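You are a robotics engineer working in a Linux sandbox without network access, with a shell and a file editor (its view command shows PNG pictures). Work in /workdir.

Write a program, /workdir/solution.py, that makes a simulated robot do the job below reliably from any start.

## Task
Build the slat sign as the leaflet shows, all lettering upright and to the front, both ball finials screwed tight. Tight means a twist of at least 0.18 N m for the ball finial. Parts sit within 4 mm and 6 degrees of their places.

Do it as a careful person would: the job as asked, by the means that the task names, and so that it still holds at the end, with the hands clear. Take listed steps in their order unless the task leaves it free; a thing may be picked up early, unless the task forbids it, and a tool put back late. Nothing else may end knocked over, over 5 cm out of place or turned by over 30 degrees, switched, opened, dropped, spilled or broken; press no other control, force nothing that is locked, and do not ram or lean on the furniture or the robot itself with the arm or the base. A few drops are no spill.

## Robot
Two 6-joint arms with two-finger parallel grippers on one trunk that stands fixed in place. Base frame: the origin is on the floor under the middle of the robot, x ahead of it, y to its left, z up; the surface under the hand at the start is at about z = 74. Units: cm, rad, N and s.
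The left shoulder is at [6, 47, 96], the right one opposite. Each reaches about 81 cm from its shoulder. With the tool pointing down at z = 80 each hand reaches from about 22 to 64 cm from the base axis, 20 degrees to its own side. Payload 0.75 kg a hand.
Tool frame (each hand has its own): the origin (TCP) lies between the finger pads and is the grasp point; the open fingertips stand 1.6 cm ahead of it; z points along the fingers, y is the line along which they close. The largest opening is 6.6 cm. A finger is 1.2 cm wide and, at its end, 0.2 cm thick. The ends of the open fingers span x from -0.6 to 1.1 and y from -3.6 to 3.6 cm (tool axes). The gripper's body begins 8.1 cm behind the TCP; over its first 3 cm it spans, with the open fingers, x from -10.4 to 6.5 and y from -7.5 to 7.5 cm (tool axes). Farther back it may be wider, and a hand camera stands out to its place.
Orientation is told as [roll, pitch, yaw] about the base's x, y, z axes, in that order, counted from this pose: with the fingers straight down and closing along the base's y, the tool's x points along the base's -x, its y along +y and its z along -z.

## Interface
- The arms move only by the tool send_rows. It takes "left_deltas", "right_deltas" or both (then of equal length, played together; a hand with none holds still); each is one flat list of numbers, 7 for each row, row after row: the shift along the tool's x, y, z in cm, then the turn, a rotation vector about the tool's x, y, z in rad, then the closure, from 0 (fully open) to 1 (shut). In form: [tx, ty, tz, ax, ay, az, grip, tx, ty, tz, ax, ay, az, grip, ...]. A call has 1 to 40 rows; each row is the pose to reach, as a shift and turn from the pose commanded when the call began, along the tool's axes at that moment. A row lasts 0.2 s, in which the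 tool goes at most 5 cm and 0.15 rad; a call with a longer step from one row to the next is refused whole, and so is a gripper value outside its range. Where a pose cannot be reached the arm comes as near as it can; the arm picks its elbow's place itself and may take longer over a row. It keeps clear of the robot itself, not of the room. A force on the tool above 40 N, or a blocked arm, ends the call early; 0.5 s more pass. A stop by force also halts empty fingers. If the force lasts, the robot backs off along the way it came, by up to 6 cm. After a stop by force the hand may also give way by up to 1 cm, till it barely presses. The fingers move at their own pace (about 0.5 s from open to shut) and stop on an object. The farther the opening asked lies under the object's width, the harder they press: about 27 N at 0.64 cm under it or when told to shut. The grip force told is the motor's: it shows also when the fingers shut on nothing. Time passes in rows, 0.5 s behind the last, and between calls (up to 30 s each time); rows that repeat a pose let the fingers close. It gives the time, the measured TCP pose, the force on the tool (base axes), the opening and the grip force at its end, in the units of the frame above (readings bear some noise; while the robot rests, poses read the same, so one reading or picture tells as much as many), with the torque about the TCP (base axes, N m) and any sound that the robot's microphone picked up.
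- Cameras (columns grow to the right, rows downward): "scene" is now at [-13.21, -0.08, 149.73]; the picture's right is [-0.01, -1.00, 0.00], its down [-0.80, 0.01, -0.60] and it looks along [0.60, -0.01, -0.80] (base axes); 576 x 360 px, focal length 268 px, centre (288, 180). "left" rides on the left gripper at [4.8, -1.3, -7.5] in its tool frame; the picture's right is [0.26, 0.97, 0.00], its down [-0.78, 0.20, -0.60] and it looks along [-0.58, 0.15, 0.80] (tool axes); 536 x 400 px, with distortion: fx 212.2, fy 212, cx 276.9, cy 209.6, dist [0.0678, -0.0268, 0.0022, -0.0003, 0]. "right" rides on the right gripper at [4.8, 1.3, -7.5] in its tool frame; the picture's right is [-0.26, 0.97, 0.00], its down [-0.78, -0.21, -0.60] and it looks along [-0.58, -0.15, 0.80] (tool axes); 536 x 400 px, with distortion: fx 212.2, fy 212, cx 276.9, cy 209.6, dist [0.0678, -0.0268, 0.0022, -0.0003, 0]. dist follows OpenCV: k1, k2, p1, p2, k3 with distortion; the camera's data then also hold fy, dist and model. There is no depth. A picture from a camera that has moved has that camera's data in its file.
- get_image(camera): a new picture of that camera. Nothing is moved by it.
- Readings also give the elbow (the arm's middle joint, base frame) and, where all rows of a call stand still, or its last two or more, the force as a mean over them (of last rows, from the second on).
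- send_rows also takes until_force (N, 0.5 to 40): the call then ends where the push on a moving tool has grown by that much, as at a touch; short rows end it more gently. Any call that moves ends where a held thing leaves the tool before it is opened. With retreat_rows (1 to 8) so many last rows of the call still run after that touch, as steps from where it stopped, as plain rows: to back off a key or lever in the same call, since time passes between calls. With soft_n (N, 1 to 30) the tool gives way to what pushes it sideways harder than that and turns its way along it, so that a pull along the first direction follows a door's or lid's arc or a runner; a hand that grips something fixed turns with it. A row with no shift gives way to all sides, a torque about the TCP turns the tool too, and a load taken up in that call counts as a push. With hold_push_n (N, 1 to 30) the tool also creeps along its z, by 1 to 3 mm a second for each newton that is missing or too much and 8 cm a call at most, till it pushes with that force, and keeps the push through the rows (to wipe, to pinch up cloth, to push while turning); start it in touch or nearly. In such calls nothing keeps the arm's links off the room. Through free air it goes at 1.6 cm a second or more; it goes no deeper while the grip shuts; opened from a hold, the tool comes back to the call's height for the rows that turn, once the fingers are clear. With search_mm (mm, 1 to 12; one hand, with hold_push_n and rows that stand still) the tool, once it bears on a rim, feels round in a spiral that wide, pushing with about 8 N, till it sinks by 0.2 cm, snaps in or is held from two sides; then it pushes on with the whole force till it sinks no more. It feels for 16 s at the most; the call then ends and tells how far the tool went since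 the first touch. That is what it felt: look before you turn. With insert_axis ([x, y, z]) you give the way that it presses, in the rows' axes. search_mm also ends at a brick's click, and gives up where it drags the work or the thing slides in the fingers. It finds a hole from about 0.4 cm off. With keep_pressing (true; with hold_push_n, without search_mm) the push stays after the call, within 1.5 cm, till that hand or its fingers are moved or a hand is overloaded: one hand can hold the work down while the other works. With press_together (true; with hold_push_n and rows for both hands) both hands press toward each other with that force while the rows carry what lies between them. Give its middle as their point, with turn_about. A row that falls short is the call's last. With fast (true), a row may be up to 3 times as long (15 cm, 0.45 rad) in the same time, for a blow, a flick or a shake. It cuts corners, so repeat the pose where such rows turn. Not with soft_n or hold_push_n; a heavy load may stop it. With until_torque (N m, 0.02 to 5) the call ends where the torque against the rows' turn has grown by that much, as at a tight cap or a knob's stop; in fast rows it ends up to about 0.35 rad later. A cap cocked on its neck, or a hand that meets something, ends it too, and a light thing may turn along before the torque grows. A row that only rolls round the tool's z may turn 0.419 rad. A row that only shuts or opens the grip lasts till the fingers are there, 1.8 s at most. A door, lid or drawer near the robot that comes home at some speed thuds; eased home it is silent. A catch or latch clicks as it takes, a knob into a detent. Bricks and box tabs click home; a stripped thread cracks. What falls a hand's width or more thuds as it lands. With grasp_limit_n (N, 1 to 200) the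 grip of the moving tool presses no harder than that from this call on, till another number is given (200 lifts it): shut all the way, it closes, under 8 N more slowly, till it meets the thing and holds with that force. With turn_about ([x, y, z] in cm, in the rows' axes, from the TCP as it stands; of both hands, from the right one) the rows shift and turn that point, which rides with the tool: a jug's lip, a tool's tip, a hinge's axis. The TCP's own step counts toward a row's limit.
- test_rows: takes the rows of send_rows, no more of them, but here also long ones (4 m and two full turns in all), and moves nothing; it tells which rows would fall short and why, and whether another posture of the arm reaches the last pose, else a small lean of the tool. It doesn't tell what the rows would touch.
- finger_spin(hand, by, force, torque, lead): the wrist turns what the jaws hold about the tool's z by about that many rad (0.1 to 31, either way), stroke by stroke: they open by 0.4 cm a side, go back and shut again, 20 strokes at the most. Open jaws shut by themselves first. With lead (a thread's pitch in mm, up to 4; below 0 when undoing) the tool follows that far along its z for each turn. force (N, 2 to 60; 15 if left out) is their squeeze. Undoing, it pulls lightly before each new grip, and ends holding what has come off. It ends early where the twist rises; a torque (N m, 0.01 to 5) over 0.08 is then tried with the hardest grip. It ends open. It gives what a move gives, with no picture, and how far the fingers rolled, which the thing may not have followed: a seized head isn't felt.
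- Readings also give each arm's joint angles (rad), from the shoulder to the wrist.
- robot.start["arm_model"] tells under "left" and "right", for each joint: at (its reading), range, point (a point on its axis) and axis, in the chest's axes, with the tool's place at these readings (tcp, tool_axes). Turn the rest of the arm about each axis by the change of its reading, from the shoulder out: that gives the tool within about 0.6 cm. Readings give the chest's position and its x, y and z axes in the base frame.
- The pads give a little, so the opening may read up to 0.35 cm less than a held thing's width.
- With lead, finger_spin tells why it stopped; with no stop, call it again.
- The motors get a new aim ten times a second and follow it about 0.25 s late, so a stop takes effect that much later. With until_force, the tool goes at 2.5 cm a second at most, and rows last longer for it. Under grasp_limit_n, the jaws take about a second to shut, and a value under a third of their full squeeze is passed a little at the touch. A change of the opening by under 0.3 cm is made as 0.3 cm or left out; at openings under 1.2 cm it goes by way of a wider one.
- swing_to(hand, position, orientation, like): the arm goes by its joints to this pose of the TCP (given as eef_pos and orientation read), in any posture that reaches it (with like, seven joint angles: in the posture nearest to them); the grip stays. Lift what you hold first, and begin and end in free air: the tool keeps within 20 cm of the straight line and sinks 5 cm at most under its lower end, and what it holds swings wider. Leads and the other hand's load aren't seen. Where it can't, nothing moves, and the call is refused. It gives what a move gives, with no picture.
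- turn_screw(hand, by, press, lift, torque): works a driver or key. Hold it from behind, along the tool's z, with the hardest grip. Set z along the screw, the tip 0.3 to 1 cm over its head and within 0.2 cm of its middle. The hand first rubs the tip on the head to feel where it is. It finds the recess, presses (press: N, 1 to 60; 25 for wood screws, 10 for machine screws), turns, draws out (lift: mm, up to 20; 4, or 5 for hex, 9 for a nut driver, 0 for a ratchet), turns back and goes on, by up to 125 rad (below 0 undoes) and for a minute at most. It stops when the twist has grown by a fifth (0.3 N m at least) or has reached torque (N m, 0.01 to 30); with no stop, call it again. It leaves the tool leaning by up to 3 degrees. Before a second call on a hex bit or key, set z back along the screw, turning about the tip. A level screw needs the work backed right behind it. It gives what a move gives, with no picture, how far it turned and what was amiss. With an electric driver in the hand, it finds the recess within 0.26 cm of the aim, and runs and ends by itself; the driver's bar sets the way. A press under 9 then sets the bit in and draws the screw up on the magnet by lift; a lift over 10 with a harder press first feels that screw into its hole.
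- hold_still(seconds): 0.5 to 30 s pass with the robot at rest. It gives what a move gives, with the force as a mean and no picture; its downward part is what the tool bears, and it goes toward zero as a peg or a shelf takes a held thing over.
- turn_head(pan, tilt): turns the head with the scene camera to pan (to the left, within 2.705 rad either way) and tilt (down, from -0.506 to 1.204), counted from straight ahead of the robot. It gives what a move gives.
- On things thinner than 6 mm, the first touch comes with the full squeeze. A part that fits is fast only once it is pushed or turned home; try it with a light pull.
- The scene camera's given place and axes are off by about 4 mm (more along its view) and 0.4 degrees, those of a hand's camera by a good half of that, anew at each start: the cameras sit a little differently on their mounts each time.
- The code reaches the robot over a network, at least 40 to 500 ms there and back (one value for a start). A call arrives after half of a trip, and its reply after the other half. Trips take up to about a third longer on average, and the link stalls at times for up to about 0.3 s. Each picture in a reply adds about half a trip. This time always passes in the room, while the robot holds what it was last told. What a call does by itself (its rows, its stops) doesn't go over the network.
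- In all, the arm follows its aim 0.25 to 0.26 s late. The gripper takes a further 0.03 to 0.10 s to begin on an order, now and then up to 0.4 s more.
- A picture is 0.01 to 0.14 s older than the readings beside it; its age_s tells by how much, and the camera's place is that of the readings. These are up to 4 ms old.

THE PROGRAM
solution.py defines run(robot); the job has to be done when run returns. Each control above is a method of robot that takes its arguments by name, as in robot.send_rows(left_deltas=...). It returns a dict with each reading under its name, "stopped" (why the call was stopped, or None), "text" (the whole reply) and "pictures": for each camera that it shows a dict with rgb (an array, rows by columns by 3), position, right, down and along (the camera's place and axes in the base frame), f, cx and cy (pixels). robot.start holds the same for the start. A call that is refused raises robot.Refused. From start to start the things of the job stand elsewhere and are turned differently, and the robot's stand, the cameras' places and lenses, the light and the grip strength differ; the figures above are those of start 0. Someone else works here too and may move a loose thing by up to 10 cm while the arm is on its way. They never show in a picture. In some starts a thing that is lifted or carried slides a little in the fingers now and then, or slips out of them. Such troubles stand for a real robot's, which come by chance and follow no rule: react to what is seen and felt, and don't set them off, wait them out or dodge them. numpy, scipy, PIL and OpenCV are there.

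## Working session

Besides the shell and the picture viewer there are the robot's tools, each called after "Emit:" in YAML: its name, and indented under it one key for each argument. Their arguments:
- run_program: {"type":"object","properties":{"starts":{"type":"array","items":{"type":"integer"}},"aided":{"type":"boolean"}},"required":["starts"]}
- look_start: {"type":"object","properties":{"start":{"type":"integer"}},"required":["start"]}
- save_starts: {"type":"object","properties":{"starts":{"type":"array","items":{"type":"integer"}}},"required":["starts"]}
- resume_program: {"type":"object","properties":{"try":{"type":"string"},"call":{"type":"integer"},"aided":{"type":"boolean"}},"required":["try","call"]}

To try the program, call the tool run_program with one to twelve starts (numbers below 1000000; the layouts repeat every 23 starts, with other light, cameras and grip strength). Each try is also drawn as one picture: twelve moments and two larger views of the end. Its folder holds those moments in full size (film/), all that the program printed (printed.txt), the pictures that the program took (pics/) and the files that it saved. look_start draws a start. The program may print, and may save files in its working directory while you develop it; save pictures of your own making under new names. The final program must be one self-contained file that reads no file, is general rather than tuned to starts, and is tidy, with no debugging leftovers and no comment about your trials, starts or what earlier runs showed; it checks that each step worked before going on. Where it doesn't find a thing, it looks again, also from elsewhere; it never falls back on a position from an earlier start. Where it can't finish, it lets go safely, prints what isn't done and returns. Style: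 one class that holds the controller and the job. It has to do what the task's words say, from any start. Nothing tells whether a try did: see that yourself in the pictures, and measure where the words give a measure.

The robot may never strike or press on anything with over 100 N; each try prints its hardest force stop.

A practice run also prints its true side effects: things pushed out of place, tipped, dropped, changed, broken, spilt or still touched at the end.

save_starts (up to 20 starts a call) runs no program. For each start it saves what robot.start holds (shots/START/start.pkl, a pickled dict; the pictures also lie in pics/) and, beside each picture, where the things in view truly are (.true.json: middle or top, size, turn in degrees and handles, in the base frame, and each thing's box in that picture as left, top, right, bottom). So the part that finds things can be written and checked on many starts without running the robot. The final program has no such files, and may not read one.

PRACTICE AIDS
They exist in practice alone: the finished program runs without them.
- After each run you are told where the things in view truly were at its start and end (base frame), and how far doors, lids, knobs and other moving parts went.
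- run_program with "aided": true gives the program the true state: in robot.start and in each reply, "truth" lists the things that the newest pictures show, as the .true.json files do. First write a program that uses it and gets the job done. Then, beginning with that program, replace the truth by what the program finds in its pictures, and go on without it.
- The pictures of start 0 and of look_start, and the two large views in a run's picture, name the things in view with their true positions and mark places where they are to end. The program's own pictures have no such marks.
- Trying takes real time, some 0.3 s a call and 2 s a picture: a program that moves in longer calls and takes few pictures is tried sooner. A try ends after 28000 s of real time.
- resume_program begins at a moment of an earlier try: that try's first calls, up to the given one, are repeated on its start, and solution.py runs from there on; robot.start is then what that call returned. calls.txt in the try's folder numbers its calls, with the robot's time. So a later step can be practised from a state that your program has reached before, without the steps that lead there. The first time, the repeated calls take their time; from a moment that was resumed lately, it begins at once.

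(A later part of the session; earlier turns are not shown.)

```bash
cd /workdir; cat src/70_job.py; cat tools/harness.py; cat tools/build.py
```

```text
    # ---------------------------------------------------------------------- fitting the parts

    def doubt_after_look(self, arm, part, joint):
        """The variance that a picture from an arm would leave in how a part lies to its supports."""
        nodes = [part, *joint.supports]
        motions = np.array([self.motion(node) for node in nodes]) - self.motion(arm.camera)
        misses = np.concatenate([
            np.c_[np.eye(3), np.cross(place, np.eye(3))] * [[1], [1], [0.5]]
            @ (motions[0] - motions[1 + np.argmin([gaps(place, [node]) for node in nodes[1:]])])
            for place in apply(part.world, joint.points)])
        marks, rows = marks_of(arm.view, nodes, self.blockers()), np.zeros((0, len(self.cov)))
        if len(marks.owner):
            rows = np.einsum("nk,nka,nam->nm", marks.normals * np.sqrt(marks.trust)[:, None],
                             trace(arm.view, marks)[1], motions[marks.owner], optimize=True)
        across = misses @ self.cov @ rows.T
        return np.trace(misses @ self.cov @ misses.T - across @ np.linalg.solve(
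            np.eye(len(rows)) + rows @ self.cov @ rows.T, across.T))

    def vantages(self, arm, part, joint):
        """Postures for an arm, sorted by how well they show a part; a held one also when it has entered."""
        holder, stops, goal = arm.other, [arm.other.q], part.world
        if holder.held:
            goal = shift(z=joint.path[-1][2]) @ self.entry(joint)
            stops.append(self.posture(holder, goal @ inv(part.world) @ holder.hand.world))
        places = apply((part.world + goal) / 2, joint.points)
        aim, heading, lean, spin, distance = grid(
            np.arange(len(places) + 1), np.arange(0, 360, 20) * DEG, np.arange(40, 90, 15) * DEG,
            np.arange(4) * np.pi / 2, [14, 18, 23])
        eyes = pose(np.r_[places, [places.mean(0)]][aim]) @ leaning(heading, lean, spin) @ shift(z=-distance)
        postures = self.posture(arm, eyes @ turn(Y, 12 * DEG) @ pose(-arm.lens[:3, 3]))
        costs = (0.1 * distance + 0.5 * np.abs(postures[:, [3, 5]]).sum(1) + 3 * self.random.random(len(aim))
                 + np.maximum(10 - gaps(eyes[:, :3, 3], [part, *joint.supports]), 0))
        options = list(self.choose(arm, postures[:, None], costs, need=1.2, enough=2, count=30)) #D
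        postures = postures[list(self.choose(arm, postures[:, None], costs, need=1.2, enough=2, count=30))]
        q, cov, doubts = arm.q, self.cov.copy(), np.zeros(len(postures))
        for node in (arm.hand, holder.hand):
            self.loosen(node, WOBBLE)
        for holder.q, (k, arm.q) in itertools.product(stops, enumerate(postures)):
            self.refresh()
            doubts[k] += self.doubt_after_look(arm, part, joint) + (self.clearance(arm, arm.q)[0] < 0.5)
        arm.q, holder.q, self.cov = q, stops[0], cov
        self.refresh()
        if options: print('vantage', np.sqrt(np.sort(doubts)[[0, len(doubts) // 2]] / len(places) / len(stops)) * 10, [round(v[options[np.argmin(doubts)]]) for v in (aim, heading / DEG, lean / DEG, spin / DEG, distance)]) #D
        return postures[np.argsort(doubts)]

    def misses(self, part, joint, frame):
        """How far the points of a part that count lie from their places at a frame, in its axes."""
        return apply(inv(frame) @ part.world, joint.points) - joint.points

    def watch(self, arm, part, joint):
        """Looks at a part and its supports; tells whether they show as expected."""
        for post in self.posts:
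            if among(post, joint.supports):
                self.loosen(post, [0, 0, 0, 0.002, 0.002, 0])
        seen = self.look(arm, [part, *joint.supports])
        print('#', self.robot.n(), 'seen', len(seen), self.misses(part, joint, joint.seat() @ joint.way).round(2).tolist(), self.doubt(part, joint.supports[0])[:3] * 10, self.shares) #D
        return among(part, seen) and len(seen) > 1

    def rounds(self, arm, part, joint):
        """Takes an arm to a few of the best vantages in turn."""
        return itertools.islice((q for q in self.vantages(arm, part, joint)[:12] if self.travel(arm, q)), 4)

    def entry(self, joint, tilted=False):
        """The pose at which a part begins to go in; a strip goes in tilted, with one end first."""
        entry = pose(joint.dither) @ joint.seat() @ shift(z=joint.depth) @ joint.way
        return entry @ joint.flip @ joint.tilt @ joint.flip if tilted else entry

    def lies_well(self, arm):
        """Tells whether a held part has not turned much between the pads."""
        return abs(twist(arm.grasp.rest)[4]) < 0.4

    def choose_way(self, arm, joint):
        """Settles which way round a held part goes in, and from how high it is let go."""
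        drops = joint.ways[:, 2, 3]
        seats = self.lies_well(arm) and self.seats_in_reach(
            arm, joint.seat() @ joint.ways, 3 * drops, joint.rise - drops)
        if not seats:
            self.empty_hands()
        require(seats, "a part lay askew in the hand")
        joint.way, joint.drop = pose(axes=joint.ways[seats[0], :3, :3]), drops[seats[0]]

    def carry(self, arm, part, joint):
        """Carries a part to over its entry, with a look at how it lies in the hand."""
        self.choose_way(arm, joint)
        joint.flip = flips = turn(Z, [0, np.pi])
        tools = self.entry(joint, True) @ inv(part.world) @ arm.hand.world
        best = self.posture(arm, shift(z=joint.over) @ tools)[:, 2].argmax()
        joint.flip = flips[best]
        goals = self.posture(arm, shift(z=joint.over + np.array([3.5, 2.2, 1.2])) @ tools[best])
        require(any(self.travel(arm, goal) for goal in goals), f"there is no way to place the {part.name}")
        self.loosen(arm.grasp, SLIP)
        self.unsettle(self.foot, 0.5 * NUDGE)
        self.watch(arm, part, joint)

    def line_up(self, arm, part, joint):
        """Brings a part over its entry while the other hand watches; returns its miss, if it shows."""
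        def over():
            return shift(z=joint.over) @ self.entry(joint, True)

        if not any(self.watch(arm.other, part, joint) for _ in self.rounds(arm.other, part, joint)):
            return None
        for _ in range(4):
            require(self.lies_well(arm), f"the {part.name} turned in the hand")
            self.settle(arm, part, over(), joint.points, 0.7 * joint.play, 0.015)
            self.watch(arm, part, joint)
            if not self.watch(arm.other, part, joint):
                return None
            miss = length(self.misses(part, joint, over())[:, :2]).max()
            if miss < joint.play:
                break
        return miss

    def thread(self, arm, part, joint):
        """Moves a part along the path that leads into its place; returns how much too high it stays.

        The path sways to spread the posts, and the more so if they lean toward each other.
        """
        tops = [apply(post.world, POST_HEIGHT * Z) for post in self.posts]
        narrow = np.clip(POST_X - length(tops[1] - tops[0]) / 2, 0, 0.3)
        start, axes = apply(self.entry(joint, True), joint.points).mean(0), self.entry(joint) @ joint.flip
        for point in joint.path:
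            goal = start + axes[:3, :3] @ (point + narrow * (point[0] > 0) * X)
            for _ in range(1 if point is joint.path[-1] else 3):
                middle = apply(part.world, joint.points).mean(0)
                short = self.slide(arm, goal - middle, middle, 0.25, free=False)
                print('   path', short, self.reply[arm.name + '_ft_force']) #D
                if length(short * (1, 1, 0.4)) < 0.14:
                    break
        return -short[2]

    def enter(self, arm, part, joint):
        """Starts a part into its place. Tight fits are first seen from two sides.

        After two misses, the aim wanders round the place in a spiral.
        """
        self.grip(arm.other, OPEN)
        unseen = 0
        for attempt in range(12):
            joint.dither = np.clip(0.05 * (joint.tries - 1), 0, 0.15) * rot(2.4 * joint.tries * Z)[0]
            miss = self.line_up(arm, part, joint)
            unseen = unseen + 1 if miss is None else 0
            require(unseen < 2, f"the {part.name} and its place do not show")
            if unseen or miss > 3 * joint.play or (attempt == 0 and joint.play < 0.07):
                continue
            short = self.thread(arm, part, joint)
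            self.loosen(arm.grasp, SLIP)
            seen = self.watch(arm.other, part, joint)
            misses = self.misses(part, joint, self.entry(joint))
            print('in', attempt, -misses[:, 2]) #D
            if (seen and short < 0.6 and -misses[:, 2].max() > min(0.4, 0.7 * joint.depth)
                    and length(misses[:, :2]).max() < 0.6):
                return
            joint.tries += 1
            rise = joint.over + 0.3 - min(misses[:, 2].min(), 0) - 0.3 * joint.path[-1][2]
            self.slide(arm, rise * Z, free=False)
        raise RuntimeError(f"the {part.name} does not go in")

    def seat(self, arm, part, joint):
        """Lowers a part that has entered, pushes it home or lets it slide there, and checks it."""
        goal = joint.seat() @ joint.way @ shift(z=joint.drop)
        if joint.over > STUD:
            self.park(arm.other)
            self.steer(arm, shift(z=0.4) @ goal @ inv(part.world) @ arm.hand.world)
        middle = apply(part.world, joint.points).mean(0)
        self.slide(arm, (apply(goal, joint.points).mean(0) - middle) * Z, middle, 0.3, free=False)
        print('down', self.reply[arm.name + '_ft_force'], self.misses(part, joint, goal).round(2).tolist()) #D
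        if joint.push:
            self.press(arm, -joint.push * Z, middle)
            print('push', self.reply[arm.name + '_ft_force'], self.misses(part, joint, goal).round(2).tolist()) #D
            self.press(arm, -2 * Z, middle)
        self.loosen(arm.grasp, SLIP)
        self.watch(arm, part, joint)
        print('home', self.misses(part, joint, goal).round(2).tolist()) #D
        require(self.misses(part, joint, goal)[:, 2].max() < min(0.65 * joint.depth, 2.5),
                f"the {part.name} stuck on its way")
        self.put(part, inv(joint.parent.world) @ joint.seat() @ joint.way, joint.sigma, joint.parent)
        self.let_go(arm)
        require(any(self.shows(self.picture(arm), part) for _ in self.rounds(arm, part, joint)),
                f"the {part.name} is not in its place")
        print('after', twist(inv(joint.seat() @ joint.way) @ part.world) * np.repeat([1, 1 / DEG], 3)) #D

    def mount(self, parts, joint):
        """Sets one of these parts in its place, and returns it. It takes up where a mishap left off."""
        for part in parts:
            if part.parent is joint.parent:
                return part
        arm = next((arm for arm in self.arms if arm.held), None)
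        if not arm:
            drops = joint.ways[:, 2, 3]
            arm, part, hold = self.plan(parts, joint.seat() @ joint.ways, 3 * drops, joint.rise - drops)
            self.take(arm, part, hold)
        self.carry(arm, self.part, joint)
        self.enter(arm, self.part, joint)
        self.seat(arm, self.part, joint)
        return self.part

    def steady(self, arm, post):
        """Grips a post of the sign from outside."""
        holds, = post.holds
        best = self.choose(arm, self.posture(arm, post.world @ holds.held), holds.cost,
                           width=holds.opening[0])
        require(best, "no hand can hold the sign")
        hold = some(holds, *best)
        self.grip(arm, hold.opening)
        require(self.hover(arm, post.world @ hold.held[2], 5) and self.look(arm, [post, self.foot]),
                "there is no way to hold the sign")
        self.close_on(arm, post, hold)

    def regrip(self, arm, finial):
        """Rolls the open fingers back, and shuts them round the axis of a finial on its stud."""
        def miss():
            return apply(finial.world, BALL) - arm.hand.world[:3, 3]

        self.grip(arm, 5.2)
        if length(miss()[:2]) > 0.6 and miss()[2] > -2:
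            self.slide(arm, 3 * Z)
        self.roll(arm, arm.side * arm.q[5] - STROKE / 2)
        self.loosen(self.foot, [0.05, 0.05, 0, 0, 0, 0.004])
        self.loosen(finial.parent, [0, 0, 0, 0.003, 0.003, 0])
        self.loosen(finial, [0.02, 0.02, 0.1, 0.003, 0.003, 0])
        if not among(finial, self.look(arm, [finial, finial.parent, self.rail])):
            return False
        for _ in range(4):
            if length(miss() * (1, 1, 0.5)) > 0.12:
                self.slide(arm, miss())
        self.grip(arm, 0)
        print('#', self.robot.n(), 'regrip', miss(), arm.width, finial.rest[2, 3] - POST_HEIGHT - RAIL_HEIGHT, self.shares) #D
        return arm.width > 2.2

    def stroke(self, arm, torques):
        """Rolls the wrist on till its range ends, the twist is ample or the grip slips.

        It returns the greatest twist. Most of the torques read so far are the wrist's own friction.
        """
        twists, peak, left = [0.0], 0.0, STROKE
        while left > 0.2 and peak < AMPLE_TWIST:
            if twists[-1] < 0.06:
                step, start = 0.3, arm.hand.world[:3, 3]
            else:
                step = 0.07
            done, left = self.roll(arm, step), left - step
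            torques.append(-arm.hand.world[:3, 2] @ self.reply[arm.name + "_torque"])
            twists.append(torques[-1] - np.median(torques))
            peak = max(peak, np.mean(twists[-2:]))
            if not done or twists[-1] < peak - 0.12 or length(arm.hand.world[:3, 3] - start) > 0.25:
                break
        print('   stroke', peak, np.median(torques), arm.q[5], np.array(twists[1:]) if peak > 0.07 else '', arm.hand.world[:3, 3] - start) #D
        return peak

    def screw(self, finial):
        """Turns a finial tight stroke by stroke, while the other hand keeps the sign from turning along."""
        far, = (post for post in self.posts if post is not finial.parent)
        arm = min(self.arms, key=lambda arm: length((arm.base.world - finial.world)[:3, 3]))
        self.park(arm.other)
        goal = self.posture(arm, finial.world @ pose(BALL + 4 * Z, DOWN))
        require(self.travel(arm, np.r_[goal[:5], arm.side * STROKE / 2]), "no hand reaches the finial from above")
        self.steady(arm.other, far)
        torques, peaks = [], [0.0]
        while len(peaks) < 20 and max(peaks) < AMPLE_TWIST and (np.array(peaks) > 0.15).sum() < 3:
            peaks.append(self.stroke(arm, torques) if self.regrip(arm, finial) else 0.0)
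        self.grip(arm, 5.2)
        self.slide(arm, 4 * Z, pace=1)
        self.let_go(arm.other)
        require(max(peaks) > TIGHT + 0.01, "a finial is not tight")

    def gate(self, height):
        """The frame midway between the two posts, at this height over the foot."""
        left, right = sorted((apply(post.world, height * Z) for post in self.posts),
                             key=lambda point: point @ self.foot.world[:3, 0])
        return upright(*(left + right) / 2, np.arctan2(*(right - left)[1::-1]))

    def steps(self):
        """The leaflet's steps, each as the parts that will do and the joint that takes one of them."""
        def joint(parent, seat, depth, points, play, sigma, over=0.4, **extra):
            return SimpleNamespace(**{
                "parent": parent, "seat": seat, "depth": depth, "points": np.array(points, float),
                "play": play, "sigma": sigma, "supports": [parent], "ways": np.eye(4)[None], "push": 0,
                "over": over, "rise": depth + over + 2, "tilt": np.eye(4), "path": [-Z],
                "tries": 0, "dither": 0 * Z, **extra})

        foot, rail, flips = self.foot, self.rail, turn(Z, [0, np.pi])
        for x, yaw in ((-POST_X, 0), (POST_X, np.pi)):
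            yield self.posts, joint(
                foot, lambda: foot.world @ upright(x, 0, FOOT_HEIGHT, yaw), TENON, [-TENON * Z], 0.06,
                [0.03, 0.03, 0.05, 0.01, 0.01, 0.02], push=12)
        level, drops = 0.0, shift(z=np.arange(0.2, 10, 0.7))
        for slat in self.slats:
            for parts, height, ways in ((self.spacers, SPACER_HEIGHT, np.concatenate(drops[:, None] @ flips)),
                                        ([slat], SLAT_HEIGHT, drops)):
                yield parts, joint(
                    foot, lambda: self.gate(POST_HEIGHT) @ shift(z=level - POST_HEIGHT), POST_HEIGHT - level,
                    [-8.4 * X, 8.4 * X], 0.12, [0.1, 0.1, 0.2, 0.015, 0.015, 0.004], supports=self.posts,
                    ways=ways, over=STUD + 0.4, tilt=shift(8.4) @ turn(Y, 4 * DEG) @ shift(-8.4),
                    path=[(0, 0, 0.6), (-0.3, 0, -0.4), (0.28, 0, -0.7), (0.25, 0, -2.1)])
                level += height
        yield [rail], joint(foot, lambda: self.gate(POST_HEIGHT), STUD, [-POST_X * X, POST_X * X], 0.08,
                            [0.1, 0.1, 0.1, 0.01, 0.005, 0.008], supports=self.posts, ways=flips, push=8)
        for post in self.posts:
            yield self.finials, joint(
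                post, lambda: post.world @ shift(z=POST_HEIGHT + STUD - 0.3), 0.3, [0 * Z], 0.06,
                [0.05, 0.05, 0.2, 0.01, 0.01, 0], supports=[post, rail], over=0.3, path=[-0.55 * Z],
                ways=turn(Z, np.arange(8) * np.pi / 4))
        for star, x in zip(self.stars, (-STAR_PITCH, 0, STAR_PITCH)):
            yield [star], joint(
                rail, lambda: self.front(rail) @ shift(x, 0, RAIL_HEIGHT), 1.1, [-1.1 * Z], 0.05,
                [0.03, 0.03, 0.1, 0.02, 0.02, 0.04], over=0.25, path=[-0.85 * Z], push=10)

    def front(self, part):
        """The frame of a part that is the same both ways round, turned to face as the foot does."""
        return part.world @ turn(Z, np.pi * (part.world[:3, 0] @ self.foot.world[:3, 0] < 0))

    def build(self, parts, joint):
        """Does one step of the leaflet."""
        if not self.built and not self.children(self.foot):
            self.haul_foot()
            save(self, 'haul'); print('foot', xyt(self.foot.world)) #D
        part = self.mount([part for part in parts if not among(part, self.built)], joint)
        if among(part, self.finials):
            save(self, f'on{len(self.built)}') #D
            self.screw(part)
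        self.built.append(part)
        save(self, f'{len(self.built)}') #D

    def draw_back(self):
        for arm in self.free_arms():
            if arm.hold:
                self.let_go(arm)
        for arm in self.arms:
            if arm.held:
                self.draw_out(arm)
        for arm in self.arms + self.arms[:1]:
            self.park(arm)

    def recover(self):
        """Draws the hands back after a mishap, and makes sure of the foot and of the part in work."""
        self.draw_back()
        if self.part is not self.foot and not any(arm.held for arm in self.arms):
            self.seek(self.part)
        if not self.built or any(arm.held for arm in self.arms):
            self.seek(self.foot)

    def persist(self, step, *arguments):
        """Runs a step, and after a mishap runs it again, a few times."""
        for attempt in range(6):
            try:
                if attempt:
                    self.recover()
                return step(*arguments)
            except (RuntimeError, self.robot.Refused) as error:
                trouble = str(error)
                print('#', self.robot.n(), 'TROUBLE', trouble); save(self, f'trouble{self.robot.n()}') #D
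        raise RuntimeError(trouble)

    def assemble(self):
        for k, (parts, joint) in enumerate(self.steps()):
            if k < len(self.built): continue #D
            self.persist(self.build, parts, joint)

    def work(self):
        try:
            self.survey()
            save(self, 'survey') #D
            self.clear_way()
            save(self, 'clear') #D
            self.assemble()
            print("The sign is built.")
        except (RuntimeError, self.robot.Refused) as error:
            save(self, 'fail') #D
            left = [part.name for part in self.parts[1:] if not among(part, self.built)]
            print(f"The sign is not finished: {error}. Still to be done: {', '.join(left)}.")
        for step in (self.draw_back, self.empty_hands, self.draw_back):
            try:
                step()
            except (RuntimeError, self.robot.Refused) as error:
                print(f"On leaving the work: {error}.")


def run(robot):
    SignBuilder(robot).work()
import pickle, time, traceback, os, glob
np.set_printoptions(precision=2, suppress=True, linewidth=200)
import builtins
def print(*a):
    with open('dbg.txt','a') as f: builtins.print(*[round(float(x),3) if isinstance(x,(float,np.floating)) else x for x in a],file=f)
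class Recorder:
    def __init__(s, robot):
        s.robot=robot; s.start=robot.start; s.Refused=robot.Refused; s.log=[('start',{},robot.start)]; s.truth={}; s.base=0
    def __getattr__(s, name):
        f=getattr(s.robot,name)
        def call(**kw):
            try: r=f(**kw)
            except s.Refused as e:
                s.log.append((name,kw,'REFUSED '+str(e))); print('#',s.n(),name,'REFUSED',e); raise
            c=dict(r)
            if r.get('pictures'): c['pictures']={k:{**p,'rgb':cv2.imencode('.png',np.asarray(p['rgb']))[1]} for k,p in r['pictures'].items()}
            s.log.append((name,kw,c))
            if r.get('truth'): s.truth=r['truth']
            if r.get('stopped'): print('#',s.n(),name,'STOPPED',r['stopped'])
            extra=[l for l in r.get('text','').split('\n') if l and 'allow a turn' not in l and not l.startswith(('clock','left_','right_','chest','head pan','taken','stops so far','stopped in'))]
            if extra: print('#',s.n(),name,' | '.join(extra)[:400])
            return r
        return call
    def n(s): return s.base+len(s.log)-1
def state(b):
    d={k:v for k,v in b.__dict__.items() if k not in('robot','view','reply') and not callable(v)}
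    for a in b.arms: a.view.light=a.view.rgb=a.view.image=a.view.oriented=a.view.tints=None
    return d
def save(b,tag):
    pickle.dump((b.robot.n(),state(b)),open(f'cp_{tag}.pkl','wb')); print('== checkpoint',tag,'call',b.robot.n(),'cpu',round(time.process_time()))
def load(robot,run,tag):
    n,d=pickle.load(open(f'/workdir/runs/{run}/cp_{tag}.pkl','rb'))
    b=SignBuilder(SimpleNamespace(start=pickle.load(open('/workdir/shots/0/start.pkl','rb'))))
    views=[a.view for a in b.arms]; fresh=b.nodes; b.__dict__.update(d); b.robot=robot; robot.base=n
    for a,v in zip(b.arms,views):
        if a.view is None: a.view=v; v.camera=a.camera
    for old,new in zip(b.nodes,fresh):
        if old.name=="other kits": old.shape=surroundings_shape(b.slat_rack.world[1,3]+11); continue
        old.shape=new.shape; old.probes=new.probes; old.colour=old.colour or new.colour
        for k,v in new.__dict__.items():
            if k in('holds','stances') or not hasattr(old,k): setattr(old,k,v)
    b.racks=[b.post_rack,b.slat_rack,b.spacer_rack,b.star_rack]
    if 'part' not in d: b.part=b.foot
    for a in b.arms: a.hold=getattr(a,'hold',None)
    return b
def trace_views(b):
    """Saves an overlay of each hand picture after the fit."""
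    inner=b.observe
    def observe(view,nodes,search=True,**kw):
        out=inner(view,nodes,search,**kw); s=2
        im=cv2.resize(view.rgb[:,:,::-1].astype(np.uint8),None,fx=s,fy=s,interpolation=cv2.INTER_CUBIC)
        nodes=[n for n in nodes if len(n.shape.edges) and among(n,b.things())]
        m=marks_of(view,nodes,b.blockers()) if nodes else None
        if m is not None and len(m.owner):
            for p,o in zip(trace(view,m)[0],m.owner): cv2.circle(im,tuple((((p+.5)*s-.5)*16).astype(int)),6,(255,255,0) if among(nodes[o],out) else (255,0,255),-1,cv2.LINE_AA,4)
        cv2.imwrite(f'v{b.robot.n():04d}.jpg',im,[cv2.IMWRITE_JPEG_QUALITY,88])
        return out
    b.observe=observe
def run(robot):
    r=robot if getattr(robot,'replay',False) is True else Recorder(robot); t0=time.process_time()
    try: main(r)
    except Exception: print(traceback.format_exc()[-1200:]); builtins.print(traceback.format_exc()[-200:])
    finally:
        print('calls',r.n(),'cpu',round(time.process_time()-t0))
        if r is not robot: pickle.dump(r.log,open('log.pkl','wb'))
def tru(robot,name,k=0):
    t=[t for t in robot.truth if t['name']==name] if robot.truth else []
    return (t[k]['centre'],t[k].get('yaw')) if len(t)>k else None
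def xyt(T): return np.r_[T[:3,3],yaw_of(T)/DEG]
def upto(b,n):
    inner=b.steps
    b.steps=lambda: itertools.islice(inner(),n)
    b.assemble()
import sys,glob,re
src=''.join(open(f).read() for f in sorted(glob.glob('/workdir/src/*.py')))
if len(sys.argv)>1: src+='\n\n'+open('/workdir/tools/harness.py').read()+'\n\n'+open(sys.argv[1]).read()
else: src=''.join(l for l in src.splitlines(True) if not l.rstrip().endswith('#D'))
open('/workdir/solution.py','w').write(src)
compile(src,'solution','exec'); print(len(src.splitlines()),'lines')
```

```bash
cd /workdir; cat tmp/full.py tools/lib.py tools/sub.py; cat tmp/p3.py tmp/p4.py tmp/t2.py; ls runs | tail -30; df -h . | tail -1
```

```text
def main(robot):
    b=SignBuilder(robot); trace_views(b); b.work()
    builtins.print('built',len(b.built))
import sys,pickle,json,glob,time,os; sys.path.insert(0,'/workdir/tools')
from mont import mont
exec(compile(''.join(open(f).read() for f in sorted(glob.glob('/workdir/src/*.py'))),'solution','exec'))
np.set_printoptions(precision=2,suppress=True,linewidth=200)
def survey(s):
    return pickle.load(open(glob.glob(f'/workdir/runs/00[89]_start{s}')[0]+'/log.pkl','rb'))
def truthpose(t): return upright(t['centre'][0],t['centre'][1],t['foot_top_z'][0],t['yaw']*DEG)
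class Replay:
    Refused=KeyError
    def n(s): return 0
    def __init__(s,start): s.start=start; s.pic=None
    def get_image(s,camera): return {'pictures':{camera:s.pic}}
def overlay(b,v,nodes,s=2,crop=None,flip=False,col=(255,255,0)):
    im=cv2.resize(v.rgb[:,:,::-1].astype(np.uint8),None,fx=s,fy=s,interpolation=cv2.INTER_CUBIC)
    nodes=[n for n in nodes if len(n.shape.edges) and all(l.known for l in lineage(n))]
    m=marks_of(v,nodes,b.blockers())
    if len(m.owner):
        for p in trace(v,m)[0]: cv2.circle(im,tuple((((p+.5)*s-.5)*16).astype(int)),6,col,-1,cv2.LINE_AA,4)
    if crop is not None:
        x0,y0,x1,y1=[int(c*s) for c in crop]; im=im[max(y0,0):y1,max(x0,0):x1]
    return im[::-1,::-1].copy() if flip else im
def wire(b,v,nodes,im,s=1,col=(0,255,0)):
    for n in nodes:
        P=n.shape.points
        for k in range(0,len(P)-7,8):
            B=apply(n.world,P[k:k+8])
            for i,j in [(0,1),(0,2),(0,4),(1,3),(1,5),(2,3),(2,6),(3,7),(4,5),(4,6),(5,7),(6,7)]:
                px,ok=project(v,np.linspace(B[i],B[j],30))
                for a,c,o in zip(px,px[1:],ok&np.roll(ok,-1)):
                    if o: cv2.line(im,tuple((((a+.5)*s-.5)*16).astype(int)),tuple((((c+.5)*s-.5)*16).astype(int)),col,1,cv2.LINE_AA,4)
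    return im
def from_survey(s):
    L=survey(s); st=dict(L[0]['last']); s0=pickle.load(open('/workdir/shots/0/start.pkl','rb'))
    R=Replay(s0); b=SignBuilder(R); b.read(L[0]['last']); R.pic=L[0]['pic']
    return b,b.picture(),L[0]['reply']['truth']

def topview(b,title='',sc=3.0,extra=()):
    im=np.full((int(72*sc),int(104*sc),3),255,np.uint8)
    P=lambda p:np.c_[(50-p[:,1])*sc,(84-p[:,0])*sc].astype(np.int32)
    for sd in(1,-1): cv2.circle(im,tuple(P(np.array([[6,47*sd]]))[0]),int(55*sc),(220,220,220))
    cv2.line(im,*map(tuple,P(np.array([[18.5,60],[18.5,-60]]))),(0,0,0))
    for n in b.things(but=[b.table,b.nodes[index(b.table,b.nodes)+1],b.surroundings,*b.left.body,*b.right.body]):
        col={'foot':(0,60,140),'cross rail':(0,160,220),'finial':(255,0,255)}.get(n.name,(120,120,120))
        cv2.polylines(im,[cv2.convexHull(P(apply(n.world,n.shape.points)))],True,col,1,cv2.LINE_AA)
    cv2.line(im,*map(tuple,P(apply(b.foot.world,[[-7,-4.3,0],[7,-4.3,0]]))),(0,0,255),2)
    for T in extra: cv2.polylines(im,[cv2.convexHull(P(apply(T,b.foot.shape.points)))],True,(0,180,0),1,cv2.LINE_AA); cv2.line(im,*map(tuple,P(apply(T,[[-7,-4.3,0],[7,-4.3,0]]))),(0,100,0),1)
    cv2.putText(im,str(title),(2,12),0,.45,(0,0,0)); return im
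def layout(k):
    K=pickle.load(open('/workdir/tmp/layouts.pkl','rb'))[k]
    b=SignBuilder(Replay(pickle.load(open('/workdir/shots/0/start.pkl','rb'))))
    for name,T in K.items():
        n=b.finials[int(name[1])] if name in('f0','f1') else getattr(b,name,None)
        if n is not None and T is not None and np.ndim(T)==2 and T[2,3]>1: b.lay(n,T,.5)
    for a in b.arms: a.q=b.posture(a,pose((24,52*a.side,107),DOWN))
    b.surroundings.shape=surroundings_shape(b.slat_rack.world[1,3]+11); b.refresh(); return b,K["s"]
def tile(ims,c):
    ims=ims+[np.full_like(ims[0],255)]*(-len(ims)%c); return np.vstack([np.hstack(ims[i:i+c]) for i in range(0,len(ims),c)])
def xyt(T): return np.r_[T[:3,3],yaw_of(T)/DEG]
def load(run,tag):
    n,d=pickle.load(open(glob.glob(f'/workdir/runs/{run}*')[0]+f'/cp_{tag}.pkl','rb'))
    b=SignBuilder(Replay(pickle.load(open('/workdir/shots/0/start.pkl','rb')))); views=[a.view for a in b.arms]; b.__dict__.update(d)
    for a,v in zip(b.arms,views): v.camera=a.camera; a.view=v
    return b
import zlib
_B=[None]
def snaps(run): return {s['call']:s for s in pickle.load(open(f'/workdir/snaps/{run}.pkl','rb')) if s['pic']}
def restore(s):
    if _B[0] is None: _B[0]=SignBuilder(Replay(pickle.load(open('/workdir/shots/0/start.pkl','rb'))))
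    b=_B[0]; N=b.nodes; g=lambda i:None if i is None else N[i]
    for n,(name,rest,p,known,col) in zip(N,s['state']): n.name,n.rest,n.parent,n.known,n.colour=name,rest.copy(),g(p),known,col
    k=6*len(s['state']); b.cov=np.frombuffer(zlib.decompress(s['cov'])).reshape(k,k).copy()
    for a,(q,o,w,h,lens) in zip(b.arms,s['arms']): a.q,a.offsets,a.width,a.held,a.lens=q.copy(),o.copy(),w,g(h),lens
    for k,v in s['lists'].items(): setattr(b,k,[N[i] for i in v])
    b.refresh(); p,=s['pic'].values()
    return b,view_of({**p,'rgb':cv2.imdecode(p['rgb'],1)},N[s['cam']]),[N[i] for i in s['nodes']]
_load=load
def load(run,tag):
    b=_load(run,tag); fix(b); return b
def fix(b):
    f=SignBuilder(Replay(pickle.load(open('/workdir/shots/0/start.pkl','rb'))))
    for old,new in zip(b.nodes,f.nodes):
        if old.name!='other kits': old.shape=new.shape
        for k,v in new.__dict__.items():
            if k in('holds','probes','stances') or not hasattr(old,k): setattr(old,k,v)
    b.racks=[b.post_rack,b.slat_rack,b.spacer_rack,b.star_rack]
    for a in b.arms: a.hold=getattr(a,'hold',None)
def logof(run): return pickle.load(open(f'/workdir/runs/{run}/log.pkl','rb'))
def dec(r):
    r=dict(r)
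    if r.get('pictures'): r['pictures']={c:{**p,'rgb':cv2.imdecode(p['rgb'],1) if p['rgb'].ndim<3 else p['rgb']} for c,p in r['pictures'].items()}
    return r

def save(*a): pass
def sub(f,a,b):
    f='/workdir/src/'+f; s=open(f).read(); assert s.count(a)==1,(f,a,s.count(a)); open(f,'w').write(s.replace(a,b))
exec(open('/workdir/tools/lib.py').read())
import builtins
ks=range(int(sys.argv[1]),23,2); N=int(sys.argv[2]); only=eval(sys.argv[3]) if len(sys.argv)>3 else range(18)
def print(*a): pass
for k in ks:
  for rep in range(N):
    rng=np.random.default_rng(k*100+rep); t0=time.process_time()
    b,s=layout(k)
    for a in b.arms:
        a.offsets=rng.normal(size=6)*np.array([1,.7,.8,3,1.2,3])*DEG; a.base.rest=a.base.rest@pose(rng.normal(size=3)*.4)
        b.refresh(); a.q=b.posture(a,pose((24,52*a.side,107),DOWN))
    b.refresh(); out=[]
    b.stars[:]=b.stars[::-1]; b.slats[:]=[b.slats[i] for i in (3,0,4,1,2)]
    def take(arm,part,hold):
        arm.q=b.posture(arm,part.world@hold.taken[2]); b.put(arm.grasp,np.eye(4),0,arm.hand); b.put(part,inv(hold.held[2]),0,arm.grasp); arm.held,arm.hold=part,hold; b.refresh()
    def down(arm,seats,costs):
        k=b.seats_in_reach(arm,seats,costs,3)[0]; b.lay(arm.held,seats[k],.1); arm.held=arm.hold=None; arm.q=b.posture(arm,pose((24,52*arm.side,107),DOWN)); b.refresh(); out.append('m')
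    b.take=take; b.set_down=down; b.persist=lambda f,*a:f(*a)
    try: b.clear_way()
    except RuntimeError as e: out.append('CLEAR:'+str(e))
    site=SITE+rng.uniform(-1,1,3)*(2.7,2.2,6*DEG); b.lay(b.foot,upright(*site[:2],TABLE,site[2]),.1)
    for i,(parts,joint) in enumerate(b.steps()):
        parts=[p for p in parts if not among(p,b.built)]; drops=joint.ways[:,2,3]; part=parts[0]; joint.way=np.eye(4)
        if i in only:
          try:
            arm,part,hold=b.plan(parts,joint.seat()@joint.ways,3*drops,joint.rise-drops)
            out.append(f'{arm.name[0]}{b.cost:.0f}')
            take(arm,part,hold); b.empty_hands=lambda:None; b.choose_way(arm,joint); arm.held=arm.hold=None; arm.q=b.posture(arm,pose((24,52*arm.side,107),DOWN))
          except RuntimeError as e: out.append('FAIL'+str(e)[:8])
        b.put(part,inv(joint.parent.world)@joint.seat()@joint.way,0.01,joint.parent); b.built.append(part); b.refresh()
        if among(part,b.finials) and i in only:
            arm = min(b.arms, key=lambda arm: length((arm.base.world - part.world)[:3, 3]))
            goal = b.posture(arm, part.world @ pose(BALL + 4 * Z, DOWN)); q=arm.q; arm.q=np.r_[goal[:5], arm.side * STROKE / 2]; b.refresh()
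            far,=(p for p in b.posts if p is not part.parent); h,=far.holds
            best=b.choose(arm.other,b.posture(arm.other,far.world@h.held),h.cost,width=h.opening[0])
            out.append('['+(''.join(f'{c:.0f}' for i,c in best.items()) or 'FAIL')+']'); arm.q=q; b.refresh()
    builtins.print(k,s,(site*(1,1,1/DEG)).round(),*out,round(time.process_time()-t0),flush=True)
exec(open('/workdir/tools/lib.py').read())
import builtins
ks=eval(sys.argv[1]); SITES=eval(sys.argv[2]); N=len(SITES); only=eval(sys.argv[3]) if len(sys.argv)>3 else range(18)
def print(*a): pass
for k in ks:
  for rep in range(N):
    rng=np.random.default_rng(k*100+rep); t0=time.process_time()
    b,s=layout(k)
    for a in b.arms:
        a.offsets=rng.normal(size=6)*np.array([1,.7,.8,3,1.2,3])*DEG; a.base.rest=a.base.rest@pose(rng.normal(size=3)*.4)
        b.refresh(); a.q=b.posture(a,pose((24,52*a.side,107),DOWN))
    b.refresh(); out=[]
    b.stars[:]=b.stars[::-1]; b.slats[:]=[b.slats[i] for i in (3,0,4,1,2)]
    def take(arm,part,hold):
        arm.q=b.posture(arm,part.world@hold.taken[2]); b.put(arm.grasp,np.eye(4),0,arm.hand); b.put(part,inv(hold.held[2]),0,arm.grasp); arm.held,arm.hold=part,hold; b.refresh()
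    def down(arm,seats,costs):
        k=b.seats_in_reach(arm,seats,costs,3)[0]; b.lay(arm.held,seats[k],.1); arm.held=arm.hold=None; arm.q=b.posture(arm,pose((24,52*arm.side,107),DOWN)); b.refresh(); out.append('m')
    b.take=take; b.set_down=down; b.persist=lambda f,*a:f(*a)
    try: b.clear_way()
    except RuntimeError as e: out.append('CLEAR:'+str(e))
    site=np.array(SITES[rep])*(1,1,DEG); b.lay(b.foot,upright(*site[:2],TABLE,site[2]),.1)
    for i,(parts,joint) in enumerate(b.steps()):
        parts=[p for p in parts if not among(p,b.built)]; drops=joint.ways[:,2,3]; part=parts[0]; joint.way=np.eye(4)
        if i in only:
          try:
            arm,part,hold=b.plan(parts,joint.seat()@joint.ways,3*drops,joint.rise-drops)
            out.append(f'{arm.name[0]}{b.cost:.0f}')
            take(arm,part,hold); b.empty_hands=lambda:None; b.choose_way(arm,joint); arm.held=arm.hold=None; arm.q=b.posture(arm,pose((24,52*arm.side,107),DOWN))
          except RuntimeError as e: out.append('FAIL'+str(e)[:8])
        b.put(part,inv(joint.parent.world)@joint.seat()@joint.way,0.01,joint.parent); b.built.append(part); b.refresh()
        if among(part,b.finials) and i in only:
            arm = min(b.arms, key=lambda arm: length((arm.base.world - part.world)[:3, 3]))
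            goal = b.posture(arm, part.world @ pose(BALL + 4 * Z, DOWN)); q=arm.q; arm.q=np.r_[goal[:5], arm.side * STROKE / 2]; b.refresh()
            far,=(p for p in b.posts if p is not part.parent); h,=far.holds
            best=b.choose(arm.other,b.posture(arm.other,far.world@h.held),h.cost,width=h.opening[0])
            out.append('['+(''.join(f'{c:.0f}' for i,c in best.items()) or 'FAIL')+']'); arm.q=q; b.refresh()
    builtins.print(k,s,(site*(1,1,1/DEG)).round(),*out,round(time.process_time()-t0),flush=True)
exec(open('/workdir/tools/lib.py').read())
import re
for run in sorted(glob.glob('runs/04[56]_*')):
    out=[]
    for l in open(run+'/dbg.txt'):
        m=re.match(r'plan (\w+) star (\w+) \[(.*)\] (.*)',l)
        if m:
            v=np.array(m[3].split(),float); R=rot(v[3:]); z=R[:,2]
            s=f"{m[1][0]} z{v[2]:.1f} tilt{abs(np.arcsin(z[1]))/DEG:.0f} lean{abs(np.arctan2(z[0],-z[2]))/DEG:.0f} c{float(m[4]):.0f}"
            if not out or out[-1]!=s: out.append(s)
    if out:
        def rk(tag):
            try: return pickle.load(open(f'{run}/cp_{tag}.pkl','rb'))[1]['star_rack'].world
            except Exception: return None
        a=rk('15'); b=rk('18') if rk('18') is not None else rk('fail')
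        print(run[5:],' | '.join(out),np.round(a[:2,3],1),(b-a)[:2,3].round(1))
041_start2
041_start5
041_start7
041_start8
041_start9
042_start2
043_start2
044_start7
045_start1
045_start10
045_start12
045_start16
045_start17
045_start18
045_start19
045_start20
045_start21
045_start22
045_start7
045_start9
046_start16
046_start17
046_start22
046_start7
046_start72
046_start73
046_start74
046_start79
046_start81
046_start87
/dev/vda        252G   20G   63G  24% /
```

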